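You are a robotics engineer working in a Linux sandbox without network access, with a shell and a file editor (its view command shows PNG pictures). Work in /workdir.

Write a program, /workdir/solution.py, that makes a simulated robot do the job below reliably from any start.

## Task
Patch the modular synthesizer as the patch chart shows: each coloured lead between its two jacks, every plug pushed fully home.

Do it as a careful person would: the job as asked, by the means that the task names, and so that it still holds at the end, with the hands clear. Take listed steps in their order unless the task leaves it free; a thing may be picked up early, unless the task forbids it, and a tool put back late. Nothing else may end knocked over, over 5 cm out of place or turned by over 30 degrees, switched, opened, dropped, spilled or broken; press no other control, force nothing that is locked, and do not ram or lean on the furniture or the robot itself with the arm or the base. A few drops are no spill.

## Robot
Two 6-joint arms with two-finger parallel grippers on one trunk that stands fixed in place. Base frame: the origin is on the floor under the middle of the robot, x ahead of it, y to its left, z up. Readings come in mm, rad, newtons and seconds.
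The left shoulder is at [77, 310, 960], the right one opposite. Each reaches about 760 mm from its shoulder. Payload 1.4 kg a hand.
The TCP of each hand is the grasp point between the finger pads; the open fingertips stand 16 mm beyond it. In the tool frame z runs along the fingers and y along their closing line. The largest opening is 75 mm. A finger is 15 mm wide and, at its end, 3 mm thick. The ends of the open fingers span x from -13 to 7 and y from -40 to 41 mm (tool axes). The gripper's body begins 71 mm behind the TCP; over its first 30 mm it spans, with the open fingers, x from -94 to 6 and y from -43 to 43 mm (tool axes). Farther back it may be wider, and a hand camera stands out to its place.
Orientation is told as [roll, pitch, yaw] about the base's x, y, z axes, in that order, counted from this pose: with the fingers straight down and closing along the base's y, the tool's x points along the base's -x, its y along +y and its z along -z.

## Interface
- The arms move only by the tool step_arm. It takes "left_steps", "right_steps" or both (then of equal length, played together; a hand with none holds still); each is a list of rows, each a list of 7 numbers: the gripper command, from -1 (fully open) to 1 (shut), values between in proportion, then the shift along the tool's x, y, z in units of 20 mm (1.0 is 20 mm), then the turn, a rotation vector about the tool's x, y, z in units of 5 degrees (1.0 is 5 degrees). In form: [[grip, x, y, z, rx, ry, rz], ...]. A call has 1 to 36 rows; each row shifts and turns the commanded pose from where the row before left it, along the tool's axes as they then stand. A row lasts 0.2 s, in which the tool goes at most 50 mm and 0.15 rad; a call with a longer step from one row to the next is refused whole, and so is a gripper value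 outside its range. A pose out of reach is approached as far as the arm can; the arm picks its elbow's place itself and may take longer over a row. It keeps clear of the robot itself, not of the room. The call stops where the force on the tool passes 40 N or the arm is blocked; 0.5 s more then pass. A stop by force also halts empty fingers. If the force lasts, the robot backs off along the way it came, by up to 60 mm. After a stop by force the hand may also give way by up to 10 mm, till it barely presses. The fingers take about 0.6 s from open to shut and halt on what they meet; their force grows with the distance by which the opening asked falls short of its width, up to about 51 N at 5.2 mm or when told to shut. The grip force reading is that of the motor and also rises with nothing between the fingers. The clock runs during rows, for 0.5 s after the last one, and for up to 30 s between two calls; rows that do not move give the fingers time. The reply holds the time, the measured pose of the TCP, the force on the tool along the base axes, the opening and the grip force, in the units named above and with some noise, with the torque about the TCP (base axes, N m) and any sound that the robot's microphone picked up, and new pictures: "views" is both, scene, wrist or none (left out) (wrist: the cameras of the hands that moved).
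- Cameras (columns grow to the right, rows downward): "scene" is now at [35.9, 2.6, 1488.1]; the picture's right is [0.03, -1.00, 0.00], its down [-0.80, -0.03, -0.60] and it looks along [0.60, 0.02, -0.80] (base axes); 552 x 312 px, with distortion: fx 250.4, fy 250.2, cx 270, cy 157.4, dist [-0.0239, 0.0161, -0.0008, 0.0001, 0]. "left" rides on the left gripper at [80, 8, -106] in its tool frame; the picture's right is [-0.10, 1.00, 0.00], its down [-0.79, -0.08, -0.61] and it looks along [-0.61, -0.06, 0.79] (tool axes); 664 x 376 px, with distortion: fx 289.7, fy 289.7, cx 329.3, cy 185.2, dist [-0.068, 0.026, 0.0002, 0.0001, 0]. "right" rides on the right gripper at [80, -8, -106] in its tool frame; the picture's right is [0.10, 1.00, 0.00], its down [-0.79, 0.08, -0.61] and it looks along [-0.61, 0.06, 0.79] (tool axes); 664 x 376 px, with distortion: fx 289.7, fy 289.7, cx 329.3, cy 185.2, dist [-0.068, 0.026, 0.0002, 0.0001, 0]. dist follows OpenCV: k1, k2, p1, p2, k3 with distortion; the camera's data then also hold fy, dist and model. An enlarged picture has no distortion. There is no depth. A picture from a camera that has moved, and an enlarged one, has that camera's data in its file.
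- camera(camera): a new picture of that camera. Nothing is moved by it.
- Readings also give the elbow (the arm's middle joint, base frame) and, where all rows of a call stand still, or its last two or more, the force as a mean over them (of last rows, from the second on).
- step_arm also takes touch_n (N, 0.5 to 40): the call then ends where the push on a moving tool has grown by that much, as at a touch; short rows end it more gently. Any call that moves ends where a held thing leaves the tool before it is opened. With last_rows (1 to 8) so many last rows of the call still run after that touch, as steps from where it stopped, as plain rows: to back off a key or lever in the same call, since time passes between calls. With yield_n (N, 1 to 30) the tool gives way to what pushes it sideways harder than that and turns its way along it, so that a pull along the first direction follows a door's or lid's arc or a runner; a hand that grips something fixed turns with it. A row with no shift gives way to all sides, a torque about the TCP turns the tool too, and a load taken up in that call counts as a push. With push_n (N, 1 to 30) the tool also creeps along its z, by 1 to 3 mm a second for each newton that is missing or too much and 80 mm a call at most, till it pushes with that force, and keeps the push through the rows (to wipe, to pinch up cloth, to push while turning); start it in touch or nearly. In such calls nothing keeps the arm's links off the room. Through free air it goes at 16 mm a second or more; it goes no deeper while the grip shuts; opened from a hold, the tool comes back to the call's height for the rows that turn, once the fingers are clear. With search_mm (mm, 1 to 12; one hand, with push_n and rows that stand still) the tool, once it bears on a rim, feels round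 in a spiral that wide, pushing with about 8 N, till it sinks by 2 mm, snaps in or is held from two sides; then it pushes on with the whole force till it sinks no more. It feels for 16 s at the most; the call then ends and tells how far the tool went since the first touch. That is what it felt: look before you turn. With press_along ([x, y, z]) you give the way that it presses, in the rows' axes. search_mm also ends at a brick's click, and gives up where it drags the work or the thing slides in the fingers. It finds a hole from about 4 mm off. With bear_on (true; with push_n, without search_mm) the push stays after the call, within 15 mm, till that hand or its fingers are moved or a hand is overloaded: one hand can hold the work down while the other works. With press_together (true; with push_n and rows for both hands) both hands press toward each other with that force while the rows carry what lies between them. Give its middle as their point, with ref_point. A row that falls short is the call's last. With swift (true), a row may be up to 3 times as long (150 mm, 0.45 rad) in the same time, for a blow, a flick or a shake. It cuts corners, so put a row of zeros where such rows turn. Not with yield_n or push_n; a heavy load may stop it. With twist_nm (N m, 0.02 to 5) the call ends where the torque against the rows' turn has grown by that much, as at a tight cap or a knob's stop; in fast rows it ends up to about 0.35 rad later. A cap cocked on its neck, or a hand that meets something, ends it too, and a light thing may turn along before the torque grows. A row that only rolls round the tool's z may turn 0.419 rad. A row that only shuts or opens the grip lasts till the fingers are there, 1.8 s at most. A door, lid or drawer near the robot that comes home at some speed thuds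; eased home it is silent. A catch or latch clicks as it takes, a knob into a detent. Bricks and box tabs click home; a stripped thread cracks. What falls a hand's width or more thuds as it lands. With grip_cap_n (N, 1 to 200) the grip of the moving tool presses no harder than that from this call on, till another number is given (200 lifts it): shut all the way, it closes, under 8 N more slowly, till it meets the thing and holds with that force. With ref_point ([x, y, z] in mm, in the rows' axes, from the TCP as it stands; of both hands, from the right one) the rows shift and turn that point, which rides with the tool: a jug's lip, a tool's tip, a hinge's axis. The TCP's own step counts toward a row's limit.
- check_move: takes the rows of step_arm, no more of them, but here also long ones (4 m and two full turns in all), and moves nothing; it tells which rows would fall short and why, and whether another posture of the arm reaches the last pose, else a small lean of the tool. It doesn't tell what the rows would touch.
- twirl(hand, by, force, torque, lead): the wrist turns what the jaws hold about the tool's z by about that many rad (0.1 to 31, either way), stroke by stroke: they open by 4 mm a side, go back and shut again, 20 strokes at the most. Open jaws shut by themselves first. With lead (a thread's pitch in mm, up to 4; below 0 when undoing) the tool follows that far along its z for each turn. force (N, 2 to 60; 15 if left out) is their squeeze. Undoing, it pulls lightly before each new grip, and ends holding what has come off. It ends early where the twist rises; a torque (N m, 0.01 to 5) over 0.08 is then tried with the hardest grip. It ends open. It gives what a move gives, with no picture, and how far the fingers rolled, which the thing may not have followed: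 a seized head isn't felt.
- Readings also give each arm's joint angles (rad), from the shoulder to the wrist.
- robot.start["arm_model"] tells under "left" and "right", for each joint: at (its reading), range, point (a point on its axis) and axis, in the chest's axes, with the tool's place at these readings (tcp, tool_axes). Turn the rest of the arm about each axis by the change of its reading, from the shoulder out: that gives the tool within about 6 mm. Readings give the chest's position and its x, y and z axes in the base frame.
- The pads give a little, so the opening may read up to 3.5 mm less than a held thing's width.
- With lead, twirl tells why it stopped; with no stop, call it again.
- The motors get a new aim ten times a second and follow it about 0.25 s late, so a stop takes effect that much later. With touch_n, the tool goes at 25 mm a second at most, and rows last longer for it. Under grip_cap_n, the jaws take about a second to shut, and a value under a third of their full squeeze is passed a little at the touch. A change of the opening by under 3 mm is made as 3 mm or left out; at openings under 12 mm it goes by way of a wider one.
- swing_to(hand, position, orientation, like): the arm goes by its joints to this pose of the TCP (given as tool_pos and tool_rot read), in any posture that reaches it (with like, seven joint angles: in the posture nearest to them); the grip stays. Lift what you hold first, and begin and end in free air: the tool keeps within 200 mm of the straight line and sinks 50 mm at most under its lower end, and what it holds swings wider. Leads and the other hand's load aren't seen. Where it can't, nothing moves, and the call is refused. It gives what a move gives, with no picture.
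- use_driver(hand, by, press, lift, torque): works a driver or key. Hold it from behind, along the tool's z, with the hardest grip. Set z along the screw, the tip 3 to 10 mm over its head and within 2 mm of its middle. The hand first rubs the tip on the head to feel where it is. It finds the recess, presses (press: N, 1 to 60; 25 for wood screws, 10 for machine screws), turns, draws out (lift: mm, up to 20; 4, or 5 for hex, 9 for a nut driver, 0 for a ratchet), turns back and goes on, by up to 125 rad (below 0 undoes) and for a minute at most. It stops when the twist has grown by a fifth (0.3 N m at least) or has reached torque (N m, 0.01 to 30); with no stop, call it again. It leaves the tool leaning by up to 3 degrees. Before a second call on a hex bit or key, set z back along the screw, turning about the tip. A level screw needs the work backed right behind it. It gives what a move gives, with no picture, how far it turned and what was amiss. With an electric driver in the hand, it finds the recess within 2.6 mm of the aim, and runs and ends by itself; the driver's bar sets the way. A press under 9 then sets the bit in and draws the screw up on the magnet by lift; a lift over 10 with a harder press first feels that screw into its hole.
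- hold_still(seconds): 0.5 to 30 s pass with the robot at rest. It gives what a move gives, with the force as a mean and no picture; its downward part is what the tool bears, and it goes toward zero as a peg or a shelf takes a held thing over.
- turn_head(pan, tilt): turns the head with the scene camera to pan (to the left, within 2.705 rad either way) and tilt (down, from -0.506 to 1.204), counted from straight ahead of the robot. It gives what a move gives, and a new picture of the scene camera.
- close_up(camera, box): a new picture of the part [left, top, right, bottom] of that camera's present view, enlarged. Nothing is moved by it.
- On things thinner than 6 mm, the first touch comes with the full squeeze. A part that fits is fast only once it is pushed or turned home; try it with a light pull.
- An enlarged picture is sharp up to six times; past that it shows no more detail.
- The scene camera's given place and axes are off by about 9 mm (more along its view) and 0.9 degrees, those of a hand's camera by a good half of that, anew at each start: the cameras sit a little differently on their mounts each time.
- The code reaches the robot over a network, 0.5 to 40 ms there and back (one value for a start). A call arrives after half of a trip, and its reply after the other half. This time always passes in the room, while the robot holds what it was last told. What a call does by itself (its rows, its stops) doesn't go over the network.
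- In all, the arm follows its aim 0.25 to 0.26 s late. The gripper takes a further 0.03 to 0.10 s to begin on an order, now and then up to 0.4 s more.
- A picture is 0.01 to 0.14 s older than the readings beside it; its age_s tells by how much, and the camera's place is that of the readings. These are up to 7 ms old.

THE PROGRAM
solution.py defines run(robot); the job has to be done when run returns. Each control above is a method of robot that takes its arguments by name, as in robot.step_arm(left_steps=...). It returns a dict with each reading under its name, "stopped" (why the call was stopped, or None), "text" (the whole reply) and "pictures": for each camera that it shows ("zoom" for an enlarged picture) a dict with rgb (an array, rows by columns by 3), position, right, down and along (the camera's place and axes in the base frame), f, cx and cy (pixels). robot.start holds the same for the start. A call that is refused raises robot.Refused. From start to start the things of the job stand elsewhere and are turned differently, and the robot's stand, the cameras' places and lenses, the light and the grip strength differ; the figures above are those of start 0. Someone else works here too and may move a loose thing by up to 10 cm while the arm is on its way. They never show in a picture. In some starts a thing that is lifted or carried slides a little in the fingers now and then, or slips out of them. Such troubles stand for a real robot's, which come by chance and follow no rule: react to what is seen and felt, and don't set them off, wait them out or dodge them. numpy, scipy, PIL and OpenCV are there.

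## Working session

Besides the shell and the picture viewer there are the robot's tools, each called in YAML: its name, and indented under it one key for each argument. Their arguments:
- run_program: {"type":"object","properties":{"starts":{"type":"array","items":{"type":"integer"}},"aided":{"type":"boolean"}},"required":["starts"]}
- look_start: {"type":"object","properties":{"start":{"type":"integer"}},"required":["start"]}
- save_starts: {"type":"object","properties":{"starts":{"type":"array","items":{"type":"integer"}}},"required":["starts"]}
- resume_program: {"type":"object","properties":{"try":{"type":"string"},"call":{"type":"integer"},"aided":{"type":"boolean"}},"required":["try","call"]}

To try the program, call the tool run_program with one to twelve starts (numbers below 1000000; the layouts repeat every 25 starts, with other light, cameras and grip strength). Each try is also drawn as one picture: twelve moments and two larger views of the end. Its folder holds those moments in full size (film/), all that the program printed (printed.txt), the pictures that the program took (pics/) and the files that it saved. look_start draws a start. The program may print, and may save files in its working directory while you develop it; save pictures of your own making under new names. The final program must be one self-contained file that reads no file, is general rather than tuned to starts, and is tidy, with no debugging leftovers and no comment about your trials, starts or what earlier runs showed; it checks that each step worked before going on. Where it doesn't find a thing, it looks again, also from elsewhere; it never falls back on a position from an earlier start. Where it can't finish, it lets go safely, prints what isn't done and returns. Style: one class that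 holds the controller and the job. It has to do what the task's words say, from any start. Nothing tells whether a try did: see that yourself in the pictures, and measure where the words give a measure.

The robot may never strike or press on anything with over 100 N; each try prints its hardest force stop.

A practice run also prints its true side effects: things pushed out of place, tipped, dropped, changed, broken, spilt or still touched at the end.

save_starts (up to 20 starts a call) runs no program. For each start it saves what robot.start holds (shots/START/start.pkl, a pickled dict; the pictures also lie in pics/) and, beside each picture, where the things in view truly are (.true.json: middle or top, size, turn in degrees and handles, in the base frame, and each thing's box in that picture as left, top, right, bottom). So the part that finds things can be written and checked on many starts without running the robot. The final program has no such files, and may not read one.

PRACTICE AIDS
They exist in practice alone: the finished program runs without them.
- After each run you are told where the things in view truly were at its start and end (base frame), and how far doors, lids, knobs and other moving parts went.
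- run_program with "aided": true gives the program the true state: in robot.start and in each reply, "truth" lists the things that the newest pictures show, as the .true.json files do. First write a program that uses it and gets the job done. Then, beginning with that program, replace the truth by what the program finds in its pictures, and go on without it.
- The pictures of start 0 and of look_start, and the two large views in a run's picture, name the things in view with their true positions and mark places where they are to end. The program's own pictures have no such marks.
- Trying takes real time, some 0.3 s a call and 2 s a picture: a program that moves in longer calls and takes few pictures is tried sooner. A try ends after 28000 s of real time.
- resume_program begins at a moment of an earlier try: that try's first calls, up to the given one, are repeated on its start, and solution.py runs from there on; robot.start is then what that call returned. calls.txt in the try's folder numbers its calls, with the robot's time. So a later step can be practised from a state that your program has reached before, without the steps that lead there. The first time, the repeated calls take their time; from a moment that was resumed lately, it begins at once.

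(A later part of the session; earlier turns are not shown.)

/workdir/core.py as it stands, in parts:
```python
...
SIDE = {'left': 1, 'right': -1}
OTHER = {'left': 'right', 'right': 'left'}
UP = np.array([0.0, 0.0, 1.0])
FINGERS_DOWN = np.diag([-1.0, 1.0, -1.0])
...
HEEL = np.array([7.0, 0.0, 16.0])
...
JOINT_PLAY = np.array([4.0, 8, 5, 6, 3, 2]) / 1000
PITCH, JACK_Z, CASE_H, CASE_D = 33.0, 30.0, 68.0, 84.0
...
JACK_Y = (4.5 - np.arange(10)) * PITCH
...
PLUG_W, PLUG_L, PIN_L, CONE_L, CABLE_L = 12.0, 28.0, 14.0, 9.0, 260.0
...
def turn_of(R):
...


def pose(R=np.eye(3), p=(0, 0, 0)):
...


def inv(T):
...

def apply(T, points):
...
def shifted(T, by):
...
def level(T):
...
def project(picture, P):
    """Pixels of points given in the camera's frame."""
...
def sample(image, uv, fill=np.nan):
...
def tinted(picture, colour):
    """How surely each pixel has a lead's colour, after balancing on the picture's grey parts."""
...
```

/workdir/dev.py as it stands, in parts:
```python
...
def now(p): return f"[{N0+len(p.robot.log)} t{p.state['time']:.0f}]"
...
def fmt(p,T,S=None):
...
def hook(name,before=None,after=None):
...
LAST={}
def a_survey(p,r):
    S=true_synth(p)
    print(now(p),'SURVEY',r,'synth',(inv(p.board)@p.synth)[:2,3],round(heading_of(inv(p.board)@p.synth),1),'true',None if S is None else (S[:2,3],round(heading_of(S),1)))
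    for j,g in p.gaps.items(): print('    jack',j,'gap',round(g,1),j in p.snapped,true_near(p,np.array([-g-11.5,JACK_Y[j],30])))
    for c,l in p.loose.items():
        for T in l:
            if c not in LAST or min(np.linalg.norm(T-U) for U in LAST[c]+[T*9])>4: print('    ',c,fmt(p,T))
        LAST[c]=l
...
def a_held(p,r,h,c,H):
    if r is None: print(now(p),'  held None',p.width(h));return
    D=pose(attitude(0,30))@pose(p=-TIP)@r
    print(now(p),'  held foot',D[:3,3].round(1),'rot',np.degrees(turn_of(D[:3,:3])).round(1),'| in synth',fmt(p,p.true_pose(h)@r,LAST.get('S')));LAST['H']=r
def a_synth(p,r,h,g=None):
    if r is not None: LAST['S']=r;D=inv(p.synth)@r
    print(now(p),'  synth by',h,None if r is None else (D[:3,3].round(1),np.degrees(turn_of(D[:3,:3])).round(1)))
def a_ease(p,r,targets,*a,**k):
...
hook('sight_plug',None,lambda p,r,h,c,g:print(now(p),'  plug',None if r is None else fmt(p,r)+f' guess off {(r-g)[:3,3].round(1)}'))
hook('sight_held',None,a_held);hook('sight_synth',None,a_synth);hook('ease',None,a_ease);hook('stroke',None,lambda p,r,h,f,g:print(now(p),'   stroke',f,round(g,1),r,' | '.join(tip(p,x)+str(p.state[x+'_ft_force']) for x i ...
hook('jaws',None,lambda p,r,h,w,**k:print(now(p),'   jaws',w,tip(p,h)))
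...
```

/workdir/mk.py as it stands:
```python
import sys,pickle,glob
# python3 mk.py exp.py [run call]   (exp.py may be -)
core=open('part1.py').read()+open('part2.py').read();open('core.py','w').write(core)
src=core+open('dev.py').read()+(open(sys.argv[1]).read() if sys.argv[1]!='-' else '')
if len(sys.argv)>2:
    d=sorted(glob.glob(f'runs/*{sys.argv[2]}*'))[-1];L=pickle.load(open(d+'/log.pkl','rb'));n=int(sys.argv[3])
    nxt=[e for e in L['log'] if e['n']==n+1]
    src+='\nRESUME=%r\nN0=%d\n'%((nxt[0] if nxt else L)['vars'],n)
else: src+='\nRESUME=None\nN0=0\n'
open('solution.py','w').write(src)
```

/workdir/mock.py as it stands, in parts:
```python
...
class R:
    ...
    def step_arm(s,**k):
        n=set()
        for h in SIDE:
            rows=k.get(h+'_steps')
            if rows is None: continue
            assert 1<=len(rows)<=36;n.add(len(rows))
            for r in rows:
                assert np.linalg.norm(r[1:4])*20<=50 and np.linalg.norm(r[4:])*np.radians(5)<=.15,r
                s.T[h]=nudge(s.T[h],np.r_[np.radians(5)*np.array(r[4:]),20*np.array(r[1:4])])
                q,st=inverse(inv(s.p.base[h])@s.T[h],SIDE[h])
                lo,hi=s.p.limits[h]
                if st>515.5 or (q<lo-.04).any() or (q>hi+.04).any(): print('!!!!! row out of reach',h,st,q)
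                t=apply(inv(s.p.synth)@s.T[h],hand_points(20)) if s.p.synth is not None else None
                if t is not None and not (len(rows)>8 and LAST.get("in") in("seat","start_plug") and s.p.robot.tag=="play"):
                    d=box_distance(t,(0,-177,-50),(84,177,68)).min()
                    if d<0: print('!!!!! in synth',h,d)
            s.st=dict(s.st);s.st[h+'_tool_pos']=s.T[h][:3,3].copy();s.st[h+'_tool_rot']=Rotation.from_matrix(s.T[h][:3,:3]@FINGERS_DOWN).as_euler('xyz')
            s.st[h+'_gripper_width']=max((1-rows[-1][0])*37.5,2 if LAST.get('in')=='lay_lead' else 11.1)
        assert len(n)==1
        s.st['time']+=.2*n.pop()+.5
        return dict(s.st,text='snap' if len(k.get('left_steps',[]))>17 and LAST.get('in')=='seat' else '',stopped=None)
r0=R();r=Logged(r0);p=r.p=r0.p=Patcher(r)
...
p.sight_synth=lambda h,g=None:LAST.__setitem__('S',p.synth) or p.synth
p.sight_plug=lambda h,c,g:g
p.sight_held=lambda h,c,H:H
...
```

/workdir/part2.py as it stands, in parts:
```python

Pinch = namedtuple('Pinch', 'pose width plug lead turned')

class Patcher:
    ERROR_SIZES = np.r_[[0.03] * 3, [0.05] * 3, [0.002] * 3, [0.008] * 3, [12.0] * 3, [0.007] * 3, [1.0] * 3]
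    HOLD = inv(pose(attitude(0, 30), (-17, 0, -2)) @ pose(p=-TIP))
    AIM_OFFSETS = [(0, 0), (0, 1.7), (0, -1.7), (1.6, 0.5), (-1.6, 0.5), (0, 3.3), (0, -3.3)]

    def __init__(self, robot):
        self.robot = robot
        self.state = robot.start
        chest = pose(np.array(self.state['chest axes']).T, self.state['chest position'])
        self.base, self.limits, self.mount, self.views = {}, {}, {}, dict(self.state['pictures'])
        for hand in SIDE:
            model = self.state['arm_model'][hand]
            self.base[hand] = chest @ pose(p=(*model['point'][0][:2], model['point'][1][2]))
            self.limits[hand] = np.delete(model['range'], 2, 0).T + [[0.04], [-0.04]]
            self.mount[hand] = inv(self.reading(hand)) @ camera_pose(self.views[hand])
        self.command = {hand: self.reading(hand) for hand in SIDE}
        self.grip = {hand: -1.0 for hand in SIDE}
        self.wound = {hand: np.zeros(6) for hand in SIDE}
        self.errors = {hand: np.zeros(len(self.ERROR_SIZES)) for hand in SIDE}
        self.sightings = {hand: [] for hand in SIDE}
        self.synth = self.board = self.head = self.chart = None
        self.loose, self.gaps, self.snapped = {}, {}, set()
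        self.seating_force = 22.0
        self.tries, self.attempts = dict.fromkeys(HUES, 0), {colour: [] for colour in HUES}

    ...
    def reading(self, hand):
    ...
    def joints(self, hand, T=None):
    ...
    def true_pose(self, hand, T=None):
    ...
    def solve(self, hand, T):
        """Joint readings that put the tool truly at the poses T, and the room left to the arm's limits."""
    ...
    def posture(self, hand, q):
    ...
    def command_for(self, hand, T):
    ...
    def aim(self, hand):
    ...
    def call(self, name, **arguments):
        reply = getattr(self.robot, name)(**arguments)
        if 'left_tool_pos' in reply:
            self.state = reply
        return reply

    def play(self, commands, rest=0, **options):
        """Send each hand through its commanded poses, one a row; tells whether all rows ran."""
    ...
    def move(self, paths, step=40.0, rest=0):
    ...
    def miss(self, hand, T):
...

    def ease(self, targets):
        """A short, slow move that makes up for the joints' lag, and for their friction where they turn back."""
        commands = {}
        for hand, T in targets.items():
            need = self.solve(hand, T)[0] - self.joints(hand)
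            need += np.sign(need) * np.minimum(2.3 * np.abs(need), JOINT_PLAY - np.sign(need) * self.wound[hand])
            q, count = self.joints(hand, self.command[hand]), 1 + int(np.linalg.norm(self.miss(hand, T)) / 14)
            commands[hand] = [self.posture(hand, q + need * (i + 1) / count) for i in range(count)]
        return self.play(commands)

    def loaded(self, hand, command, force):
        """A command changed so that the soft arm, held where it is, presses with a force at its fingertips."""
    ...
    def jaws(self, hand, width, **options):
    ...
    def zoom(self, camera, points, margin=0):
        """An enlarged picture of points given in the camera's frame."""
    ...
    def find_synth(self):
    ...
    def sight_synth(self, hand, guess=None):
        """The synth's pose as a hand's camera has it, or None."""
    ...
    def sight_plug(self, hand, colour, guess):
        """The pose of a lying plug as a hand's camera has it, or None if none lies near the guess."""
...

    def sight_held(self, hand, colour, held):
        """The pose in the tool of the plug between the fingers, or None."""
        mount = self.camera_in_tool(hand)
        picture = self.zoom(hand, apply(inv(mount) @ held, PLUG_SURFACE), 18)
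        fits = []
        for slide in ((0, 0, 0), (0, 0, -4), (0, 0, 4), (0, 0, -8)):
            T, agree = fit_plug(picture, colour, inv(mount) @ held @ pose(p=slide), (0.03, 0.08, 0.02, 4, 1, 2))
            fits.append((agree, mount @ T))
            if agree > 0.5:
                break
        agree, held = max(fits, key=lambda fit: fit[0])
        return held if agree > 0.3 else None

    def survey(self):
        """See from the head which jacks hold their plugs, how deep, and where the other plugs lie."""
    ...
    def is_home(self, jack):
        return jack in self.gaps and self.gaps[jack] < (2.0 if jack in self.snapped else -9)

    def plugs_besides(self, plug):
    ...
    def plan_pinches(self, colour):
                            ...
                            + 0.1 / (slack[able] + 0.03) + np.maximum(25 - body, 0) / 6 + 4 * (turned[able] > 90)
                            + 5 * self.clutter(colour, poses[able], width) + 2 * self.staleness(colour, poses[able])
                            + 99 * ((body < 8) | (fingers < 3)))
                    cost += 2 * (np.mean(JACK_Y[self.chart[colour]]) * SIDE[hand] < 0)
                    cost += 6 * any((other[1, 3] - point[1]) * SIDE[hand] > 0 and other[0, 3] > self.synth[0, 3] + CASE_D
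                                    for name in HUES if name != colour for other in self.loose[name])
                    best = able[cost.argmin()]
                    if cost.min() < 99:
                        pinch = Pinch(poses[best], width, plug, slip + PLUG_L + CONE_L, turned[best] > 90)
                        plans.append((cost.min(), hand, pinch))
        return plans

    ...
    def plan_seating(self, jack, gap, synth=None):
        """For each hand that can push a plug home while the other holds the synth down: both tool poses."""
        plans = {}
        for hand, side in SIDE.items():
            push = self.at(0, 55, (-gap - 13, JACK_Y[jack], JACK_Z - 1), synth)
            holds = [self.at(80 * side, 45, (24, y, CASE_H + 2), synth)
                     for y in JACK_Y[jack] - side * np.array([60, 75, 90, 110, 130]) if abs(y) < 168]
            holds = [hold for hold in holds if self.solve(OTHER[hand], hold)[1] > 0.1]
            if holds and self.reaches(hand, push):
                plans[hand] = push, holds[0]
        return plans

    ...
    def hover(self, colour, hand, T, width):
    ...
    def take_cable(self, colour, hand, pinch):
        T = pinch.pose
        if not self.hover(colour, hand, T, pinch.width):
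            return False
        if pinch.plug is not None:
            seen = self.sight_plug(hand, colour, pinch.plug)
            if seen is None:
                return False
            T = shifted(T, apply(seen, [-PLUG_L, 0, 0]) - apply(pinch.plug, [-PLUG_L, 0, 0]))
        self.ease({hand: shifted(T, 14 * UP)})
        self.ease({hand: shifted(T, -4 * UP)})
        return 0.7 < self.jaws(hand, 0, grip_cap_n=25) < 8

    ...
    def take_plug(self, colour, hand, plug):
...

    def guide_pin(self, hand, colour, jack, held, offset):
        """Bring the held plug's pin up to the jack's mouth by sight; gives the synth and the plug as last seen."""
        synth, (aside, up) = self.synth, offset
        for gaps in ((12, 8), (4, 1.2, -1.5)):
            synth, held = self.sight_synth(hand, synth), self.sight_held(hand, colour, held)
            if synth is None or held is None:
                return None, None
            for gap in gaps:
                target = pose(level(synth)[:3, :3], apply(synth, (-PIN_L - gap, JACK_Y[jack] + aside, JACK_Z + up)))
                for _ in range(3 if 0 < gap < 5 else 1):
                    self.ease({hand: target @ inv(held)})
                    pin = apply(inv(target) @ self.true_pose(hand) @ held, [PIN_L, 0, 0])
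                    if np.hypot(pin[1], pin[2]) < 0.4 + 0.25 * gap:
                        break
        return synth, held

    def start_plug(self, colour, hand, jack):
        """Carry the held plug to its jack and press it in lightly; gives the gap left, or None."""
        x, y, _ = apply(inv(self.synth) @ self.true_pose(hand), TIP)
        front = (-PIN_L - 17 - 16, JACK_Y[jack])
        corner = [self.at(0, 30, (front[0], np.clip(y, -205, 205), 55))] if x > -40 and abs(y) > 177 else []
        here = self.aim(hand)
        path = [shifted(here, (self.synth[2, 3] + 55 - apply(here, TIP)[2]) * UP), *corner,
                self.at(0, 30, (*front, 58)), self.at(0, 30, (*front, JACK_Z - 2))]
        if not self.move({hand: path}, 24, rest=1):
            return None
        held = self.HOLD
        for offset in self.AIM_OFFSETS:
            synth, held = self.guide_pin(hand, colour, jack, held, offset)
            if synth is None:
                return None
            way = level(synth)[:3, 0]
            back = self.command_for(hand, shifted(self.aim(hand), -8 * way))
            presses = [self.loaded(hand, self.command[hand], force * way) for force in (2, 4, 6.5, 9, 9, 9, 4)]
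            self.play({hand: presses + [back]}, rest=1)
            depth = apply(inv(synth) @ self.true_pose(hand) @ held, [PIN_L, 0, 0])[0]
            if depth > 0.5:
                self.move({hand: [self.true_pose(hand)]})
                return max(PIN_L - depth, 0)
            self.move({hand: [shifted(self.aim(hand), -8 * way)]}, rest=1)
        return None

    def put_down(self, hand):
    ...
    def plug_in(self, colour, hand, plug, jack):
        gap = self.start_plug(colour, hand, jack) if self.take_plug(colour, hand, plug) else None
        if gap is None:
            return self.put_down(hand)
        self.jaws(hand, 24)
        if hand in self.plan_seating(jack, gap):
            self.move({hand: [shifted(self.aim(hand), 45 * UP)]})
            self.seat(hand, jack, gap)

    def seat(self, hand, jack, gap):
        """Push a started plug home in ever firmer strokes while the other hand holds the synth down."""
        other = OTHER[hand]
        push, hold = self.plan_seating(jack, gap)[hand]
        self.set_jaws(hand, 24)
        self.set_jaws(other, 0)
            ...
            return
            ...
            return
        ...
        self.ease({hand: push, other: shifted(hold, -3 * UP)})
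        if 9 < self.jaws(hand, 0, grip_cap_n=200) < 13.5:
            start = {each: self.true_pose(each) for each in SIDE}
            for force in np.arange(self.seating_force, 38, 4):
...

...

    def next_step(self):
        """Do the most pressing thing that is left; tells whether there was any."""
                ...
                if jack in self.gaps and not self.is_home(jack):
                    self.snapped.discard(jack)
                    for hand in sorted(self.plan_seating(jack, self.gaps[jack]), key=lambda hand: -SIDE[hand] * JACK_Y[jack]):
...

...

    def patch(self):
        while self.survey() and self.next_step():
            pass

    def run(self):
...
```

```bash
cd /workdir && cp part2.py old/part2_018.py && python3 - <<'E'
s=open('part2.py').read()
def rep(a,b,n=1):
    global s
    assert s.count(a)==n,(a,s.count(a))
    s=s.replace(a,b)
rep("""    AIM_OFFSETS = [(0, 0), (0, 1.7), (0, -1.7), (1.6, 0.5), (-1.6, 0.5), (0, 3.3), (0, -3.3)]
""","""    AIM_OFFSETS = [(0, 0), (0, 0), (0, 0.8), (0, -0.8), (1, 0), (-1, 0), (0, 2), (0, -2)]
""")
rep("""        self.wound = {hand: np.zeros(6) for hand in SIDE}
""","""        self.wound, self.halted = {hand: np.zeros(6) for hand in SIDE}, set()
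""")
rep("""        self.loose, self.gaps, self.snapped = {}, {}, set()
        self.seating_force = 22.0
""","""        self.loose, self.gaps, self.seated, self.snapped = {}, {}, set(), False
        self.seating_force = 23.0
""")
rep("""            self.state = reply
        return reply
""","""            self.state = reply
        self.snapped |= 'heard: snap' in reply['text']
        return reply
""")
rep("""                self.command = {hand: self.reading(hand) for hand in SIDE}
                return False
""","""                self.command.update({hand: self.reading(hand) for hand in commands})
                self.halted.update(SIDE if reply['stopped'] else commands)
                return False
""")
rep('''    def ease(self, targets):
        """A short, slow move that makes up for the joints' lag, and for their friction where they turn back."""
        commands = {}
        for hand, T in targets.items():
            need = self.solve(hand, T)[0] - self.joints(hand)
            need += np.sign(need) * np.minimum(2.3 * np.abs(need), JOINT_PLAY - np.sign(need) * self.wound[hand])
            q, count = self.joints(hand, self.command[hand]), 1 + int(np.linalg.norm(self.miss(hand, T)) / 14)
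            commands[hand] = [self.posture(hand, q + need * (i + 1) / count) for i in range(count)]
        return self.play(commands)
''','''    def approach(self, hand, T):
        """Commands for a short, slow move that make up for the joints' lag, and for their friction where they turn back."""
        need = self.solve(hand, T)[0] - self.joints(hand)
        need += np.sign(need) * np.minimum(1.5 * np.abs(need), JOINT_PLAY - np.sign(need) * self.wound[hand])
        q, count = self.joints(hand, self.command[hand]), 1 + int(np.linalg.norm(self.miss(hand, T)) / 14)
        return [self.posture(hand, q + need * (i + 1) / count) for i in range(count)]

    def ease(self, targets):
        return self.play({hand: self.approach(hand, T) for hand, T in targets.items()})
''')
rep('''        for hand in SIDE:
            if np.linalg.norm(self.miss(hand, self.aim(hand))) > 25:
                self.command[hand] = self.reading(hand)
''','''        while self.halted:
            self.anchor(self.halted.pop())

    def anchor(self, hand):
        """After a stop the commanded pose is known only roughly: set it anew where the hand stands."""
        T = self.command[hand] = self.reading(hand)
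        try:
            self.call('swing_to', hand=hand, position=T[:3, 3].tolist(), like=list(self.state[hand + '_joint angles']),
                      orientation=Rotation.from_matrix(T[:3, :3] @ FINGERS_DOWN).as_euler('xyz').tolist())
        except self.robot.Refused:
            pass
''')
rep('''    def sight_held(self''','''    def sight_cable(self, hand, colour, point, way):
        """How far a hand's camera has the cable to the side of a point where it should lie, or None."""
        camera, aside, offsets = self.camera(hand), np.cross(UP, way), np.arange(-24, 24.1, 0.5)
        points = point + offsets[:, None, None] * aside + np.arange(-8, 9)[:, None] * way
        points = apply(inv(camera), points)
        picture = self.zoom(hand, points.reshape(-1, 3), 10)
        shade = sample(tinted(picture, colour), project(picture, points), 0).mean(1)
        shade = np.convolve(shade, np.hanning(13) / 6, 'same')
        best = (shade - np.abs(offsets) / 100).argmax()
        return offsets[best] * aside if shade[best] > 0.3 and abs(offsets[best]) < 20 else None

    def sight_held(self''')
rep("""        return jack in self.gaps and self.gaps[jack] < (2.0 if jack in self.snapped else -9)
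""","""        return jack in self.seated and self.gaps.get(jack, PIN_L) < 3.2
""")
rep("Pinch = namedtuple('Pinch', 'pose width plug lead turned')","Pinch = namedtuple('Pinch', 'pose width way plug lead turned')")
rep("pinch = Pinch(poses[best], width, plug, slip + PLUG_L + CONE_L, turned[best] > 90)",
    "pinch = Pinch(poses[best], width, way / np.linalg.norm(way), plug,\n                                      slip + PLUG_L + CONE_L, turned[best] > 90)")
rep("""        T = pinch.pose
        if not self.hover(colour, hand, T, pinch.width):
            return False
        if pinch.plug is not None:
            seen = self.sight_plug(hand, colour, pinch.plug)
            if seen is None:
                return False
            T = shifted(T, apply(seen, [-PLUG_L, 0, 0]) - apply(pinch.plug, [-PLUG_L, 0, 0]))
        self.ease({hand: shifted(T, 14 * UP)})
""","""        if not self.hover(colour, hand, pinch.pose, pinch.width):
            return False
        aside = self.sight_cable(hand, colour, apply(pinch.pose, HEEL - [2, 0, 0]) + 2 * UP, pinch.way)
        if aside is None:
            return False
        T = shifted(pinch.pose, aside)
        self.ease({hand: shifted(T, 14 * UP)})
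""")
a=s.index('    def guide_pin(');b=s.index('    def start_plug(')
s=s[:a]+'''    def guide_pin(self, hand, jack, held, synth, offset):
        """Line the held plug's pin up just before the jack's mouth, by sight; gives the synth as last seen."""
        mouth = (0, JACK_Y[jack] + offset[0], JACK_Z + offset[1])
        for step in range(7):
            synth = self.sight_synth(hand, synth)
            if synth is None:
                break
            frame = pose(level(synth)[:3, :3], apply(synth, mouth))
            plug = inv(frame) @ self.true_pose(hand) @ held
            pin = apply(plug, [PIN_L, 0, 0])
            askew = np.linalg.norm(turn_of(plug[:3, :3])[1:]) > 0.04
            if step == 6 or (not askew and -5.5 < pin[0] < 0 and np.hypot(pin[1], pin[2]) < 0.6 + 0.1 * step):
                break
            far = askew or np.hypot(pin[1], pin[2]) > 4
            self.ease({hand: frame @ pose(p=(-PIN_L - 7, 0, 0)) @ inv(held) if far else
                       shifted(self.true_pose(hand), frame[:3, :3] @ ((max(pin[0], -3.5), 0, 0) - pin)
                               - max(pin[0] + 2, 0) * frame[:3, 0])})
        return synth

'''+s[b:]
rep('''        held = self.HOLD
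        for offset in self.AIM_OFFSETS:
            synth, held = self.guide_pin(hand, colour, jack, held, offset)
            if synth is None:
                return None
            way = level(synth)[:3, 0]
            back = self.command_for(hand, shifted(self.aim(hand), -8 * way))
            presses = [self.loaded(hand, self.command[hand], force * way) for force in (2, 4, 6.5, 9, 9, 9, 4)]
            self.play({hand: presses + [back]}, rest=1)
            depth = apply(inv(synth) @ self.true_pose(hand) @ held, [PIN_L, 0, 0])[0]
            if depth > 0.5:
                self.move({hand: [self.true_pose(hand)]})
                return max(PIN_L - depth, 0)
            self.move({hand: [shifted(self.aim(hand), -8 * way)]}, rest=1)
        return None
''','''        held, synth = self.HOLD, self.synth
        for offset in self.AIM_OFFSETS:
            held = self.sight_held(hand, colour, held)
            synth = None if held is None else self.guide_pin(hand, jack, held, synth, offset)
            if synth is None:
                return None
            way = level(synth)[:3, 0]
            touch = self.approach(hand, shifted(self.true_pose(hand), (1 - self.depth(hand, held, synth)) * way))
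            presses = [self.loaded(hand, touch[-1], force * way) for force in (0, 2, 4, 6.5, 9, 9, 9, 4)]
            self.play({hand: touch + presses + [shifted(touch[-1], -8 * way)]}, rest=1)
            if self.depth(hand, held, synth) > 0.5:
                self.move({hand: [self.true_pose(hand)]})
                return max(PIN_L - self.depth(hand, held, synth), 0)
        return None

    def depth(self, hand, held, synth):
        return apply(inv(synth) @ self.true_pose(hand) @ held, [PIN_L, 0, 0])[0]
''')
rep("""        gap = self.start_plug(colour, hand, jack) if self.take_plug(colour, hand, plug) else None
""","""        self.snapped = False
        gap = self.start_plug(colour, hand, jack) if self.take_plug(colour, hand, plug) else None
""")
rep("""        if hand in self.plan_seating(jack, gap):
""","""        if self.snapped:
            self.seated.add(jack)
        elif hand in self.plan_seating(jack, gap):
""")
rep("(24, y, CASE_H + 2)","(27, y, CASE_H + 2)")
a=s.index("        if 9 < self.jaws(hand, 0, grip_cap_n=200) < 13.5:\n            start");b=s.index('    def next_step(')
s=s[:a]+'''        self.snapped = False
        if 9 < self.jaws(hand, 0, grip_cap_n=200) < 13.5:
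            start = {each: self.true_pose(each) for each in SIDE}
            for force in np.arange(self.seating_force, 36, 3):
                self.stroke(hand, force, gap + self.miss(hand, start[hand]) @ self.synth[:3, 0])
                if self.snapped:
                    self.seating_force = min(force, 29)
                    self.seated.add(jack)
                if (self.snapped or np.linalg.norm(self.miss(other, start[other])) > 9
                        or np.linalg.norm(self.miss(hand, start[hand])) > gap + 6):
                    break
            else:
                self.seated.add(jack)
        self.jaws(hand, 24)

    def stroke(self, hand, force, gap):
        """Press the gripped plug along its pin and ease off again, with the other hand's weight on the synth."""
        other, way = OTHER[hand], self.synth[:3, 0]
        advance, top = max(gap - 2, 0) * way, shifted(self.reading(other), -3 * UP)
        rising, falling = [0.2, 0.4, 0.6, 0.8, 1], [0.8, 0.6, 0.4, 0.2, 0]
        parts = [(0, 0)] + list(zip(rising, rising)) + [(1, part) for part in [1, 1, 1] + falling]
        return self.play({hand: [self.loaded(hand, shifted(self.reading(hand), moved * advance), part * force * way)
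                                 for moved, part in parts],
                          other: [self.loaded(other, top, -24 * part * (UP + 0.1 * way))
                                  for part in rising + [1] * 5 + falling[1:]]})

'''+s[b:]
rep("self.snapped.discard(jack)","self.seated.discard(jack)")
rep("""    def patch(self):
        while self.survey() and self.next_step():
            pass
""","""    def patch(self):
        while (self.survey() or self.find_synth() and self.survey()) and self.next_step():
            pass
""")
open('part2.py','w').write(s)
d=open('dev.py').read()
d=d.replace("j in p.snapped","j in p.seated")
d=d.replace("hook('sight_held',None,a_held)","hook('sight_cable',None,lambda p,r,*a:print(now(p),'  cable',r));hook('sight_held',None,a_held)")
d=d.replace("""    print(now(p),'  synth by',h,None if r is None else (D[:3,3].round(1),np.degrees(turn_of(D[:3,:3])).round(1)))""",
"""    x=''
    if r is not None and LAST.get('in')=='start_plug' and 'H' in LAST: P=p.true_pose(h)@LAST['H'];x=f"pin {apply(inv(r)@P,[PIN_L,0,0]).round(1)} "+fmt(p,P,r)
    print(now(p),'  synth by',h,None if r is None else f"{D[:3,3].round(1)} {np.degrees(turn_of(D[:3,:3])).round(1)}",x)""")
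d=d.replace("print(now(p),'  held foot',D[:3,3].round(1),'rot',np.degrees(turn_of(D[:3,:3])).round(1),'| in synth',fmt(p,p.true_pose(h)@r,LAST.get('S')));LAST['H']=r","print(now(p),'  held foot',D[:3,3].round(1),'rot',np.degrees(turn_of(D[:3,:3])).round(1));LAST['H']=r")
open('dev.py','w').write(d)
m=open('mock.py').read()
m=m.replace("text='snap' if len(k.get('left_steps',[]))>17","text='heard: snap' if len(k.get('left_steps',[]))>13").replace("p.sight_plug=","p.sight_cable=lambda *a:np.zeros(3)\np.sight_plug=").replace("p.snapped,","p.seated,")
open('mock.py','w').write(m)
E
python3 mk.py - && python3 mock.py 007_start21 | cut -c1-190 | head -70
```

```text
[6 t13] ARMS True {'red': [0, 5], 'yellow': [1, 2], 'green': [4, 7], 'blue': [6, 8]} [ 454.69 -107.75  765.09] [array([0., 0., 0., 0., 0., 0.]), array([0., 0., 0., 0., 0., 0.])]
[7 t16] LAY_LEAD green right [213.0, -157.0, -2.0, 30.0, 36.0] 42 67.0 False
[7 t16]   spot (-105.0, np.float64(-170.0))
[9 t20]    ease r tip[ 212.3 -156.8    9.5] lag[0. 0. 0.] w42.00000000000001 miss[0.7 0.  2.5]
[10 t21]    ease r tip[ 213.1 -156.9   -5.9] lag[-0.  0. -0.] w42.00000000000001 miss[0. 0. 0.]
[11 t21]    jaws 0 r tip[ 213.1 -156.9   -5.9] lag[-0.  0. -0.] w2
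[14 t31]    jaws 22 r tip[-105.  -170.     2.2] lag[0. 0. 0.] w22.0
[14 t31]  -> None
[15 t33] TAKE_PLUG green right [-19.0, -250.0, 9.0, 7.0, 180.0]
[17 t36]    ease r tip[ -36.9 -251.7    7. ] lag[0. 0. 0.] w22.0 miss[0. 0. 0.]
[18 t37]    ease r tip[ -36.9 -251.7   -9. ] lag[0. 0. 0.] w22.0 miss[ 0. -0. -0.]
[19 t38]    jaws 0 r tip[ -36.9 -251.7   -9. ] lag[0. 0. 0.] w11.1
[19 t38]  -> True
[19 t38] START_PLUG green right 7
[21 t42]    ease r tip[-32.8 -84.2  29.6] lag[ 0. -0.  0.] w11.1 miss[-1.7  1.7 -1.6]
[22 t43]    ease r tip[-32.  -79.6  28.7] lag[ 0. -0. -0.] w11.1 miss[-0.8 -2.9 -0.6]
[23 t44]    ease r tip[-34.6 -85.6  27.3] lag[ 0. -0.  0.] w11.1 miss[1.5 3.1 0.6]
[24 t44]    ease r tip[-33.8 -80.   29. ] lag[0. 0. 0.] w11.1 miss[-0.7 -2.5 -1. ]
[25 t45]    ease r tip[-34.1 -85.   26.4] lag[ 0. -0. -0.] w11.1 miss[0.3 2.5 1.5]
[26 t46]    ease r tip[-33.7 -79.9  30.3] lag[ 0. -0. -0.] w11.1 miss[-0.4 -2.5 -2.3]
!!!!! in synth right -5.648707233497305
!!!!! in synth right -12.880736487032522
!!!!! in synth right -12.266427350558963
!!!!! in synth right -5.648707233497305
[27 t49]  -> None
[28 t49]    jaws 24 r tip[-38.5 -81.9  28.2] lag[-0. -0.  0.] w24.0
[29 t50] SEAT right 7 6.0
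    > 30 heard: snap
[31 t55]    ease r tip[-19.2 -82.6  42.6] lag[-0. -0. -0.] w24.0 miss[0.2 0.1 0.4] | l tip[ 27.  -22.5  78. ] lag[-0.  0.  0.] w11.1 miss[ 0. -0. -0.]
!!!!! in synth left -4.889087296526085
[32 t56]    ease r tip[-19.  -82.5  29. ] lag[-0. -0. -0.] w24.0 miss[0. 0. 0.] | l tip[ 27.  -22.5  67. ] lag[ 0. -0.  0.] w11.1 miss[ 0. -0.  0.]
[33 t57]    jaws 0 r tip[-19.  -82.5  29. ] lag[-0. -0. -0.] w11.1
!!!!! in synth left -24.849736151176792
!!!!! in synth left -19.808202776673745
!!!!! in synth left -17.922800809731847
!!!!! in synth left -21.173861268309523
!!!!! in synth left -9.49105998447753
!!!!! in synth left -9.49105998447753
!!!!! in synth left -9.49105998447753
!!!!! in synth left -9.49105998447753
!!!!! in synth left -9.49105998447753
!!!!! in synth left -9.49105998447753
!!!!! in synth left -20.699355982087866
!!!!! in synth left -17.92280080973184
!!!!! in synth left -19.808202776673745
!!!!! in synth left -24.84973615117679
!!!!! in synth left -7.8890872965261
!!!!! in synth right -8.281572697471056
!!!!! in synth right -9.750776345141013
    > 34 heard: snap
[34 t60]    stroke 23.0 6.0 True r tip[-15.  -82.5  29. ] lag[-0. -0. -0.] w11.1[0.0, 0.4, -0.2] | l tip[ 27.  -22.5  64. ] lag[ 0. -0.  0.] w11.1[0.9, 0.2, 0.2]
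[35 t61]    jaws 24 r tip[-15.  -82.5  29. ] lag[-0. -0. -0.] w24.0
[35 t61]  -> None
    > 36 heard: snap
[36 t65] TAKE_PLUG green right [-59.0, -300.0, 9.0, -16.0, 180.0]
[38 t68]    ease r tip[ -76.2 -295.     7. ] lag[-0. -0.  0.] w22.0 miss[-0.  0. -0.]
[39 t69]    ease r tip[ -76.2 -295.    -9. ] lag[ 0. -0. -0.] w22.0 miss[ 0. -0.  0.]
[40 t69]    jaws 0 r tip[ -76.2 -295.    -9. ] lag[ 0. -0. -0.] w11.1
[40 t69]  -> True
[40 t69] START_PLUG green right 4
[42 t74]    ease r tip[-32.5  14.9  29.7] lag[ 0. -0.  0.] w11.1 miss[-2.1  1.6 -1.7]
[43 t75]    ease r tip[-33.1  19.4  28.6] lag[-0. -0.  0.] w11.1 miss[ 0.2 -2.7 -0.4]
[44 t76]    ease r tip[-33.2  13.2  27.7] lag[-0. -0. -0.] w11.1 miss[0.1 3.3 0.3]
[45 t76]    ease r tip[-34.   19.1  27.7] lag[-0. -0. -0.] w11.1 miss[ 0.8 -2.6  0.3]
[46 t77]    ease r tip[-34.   13.2  28.8] lag[-0. -0.  0.] w11.1 miss[-0.1  3.3 -0.8]
[47 t78]    ease r tip[-34.1  19.7  26.8] lag[-0. -0. -0.] w11.1 miss[ 0.2 -3.1  1.3]
!!!!! in synth right -4.704392871537179
!!!!! in synth right -13.522437104075292
!!!!! in synth right -6.3589938261234735
!!!!! in synth right -6.3589938261234735
```

```bash
cd /workdir && python3 mock.py 007_start21 | tail -2 | cut -c1-200; cat > e1.py <<'E'
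def STOP(p): return p.state['time']>520
E
python3 mk.py e1.py
```

```text
    > 207 heard: snap
{7: 0, 4: 0, 1: 0, 2: 0, 8: 0, 6: 0, 5: 0, 0: 0} {0, 1, 2, 4, 5, 6, 7, 8} 343.0999999999992 207
```

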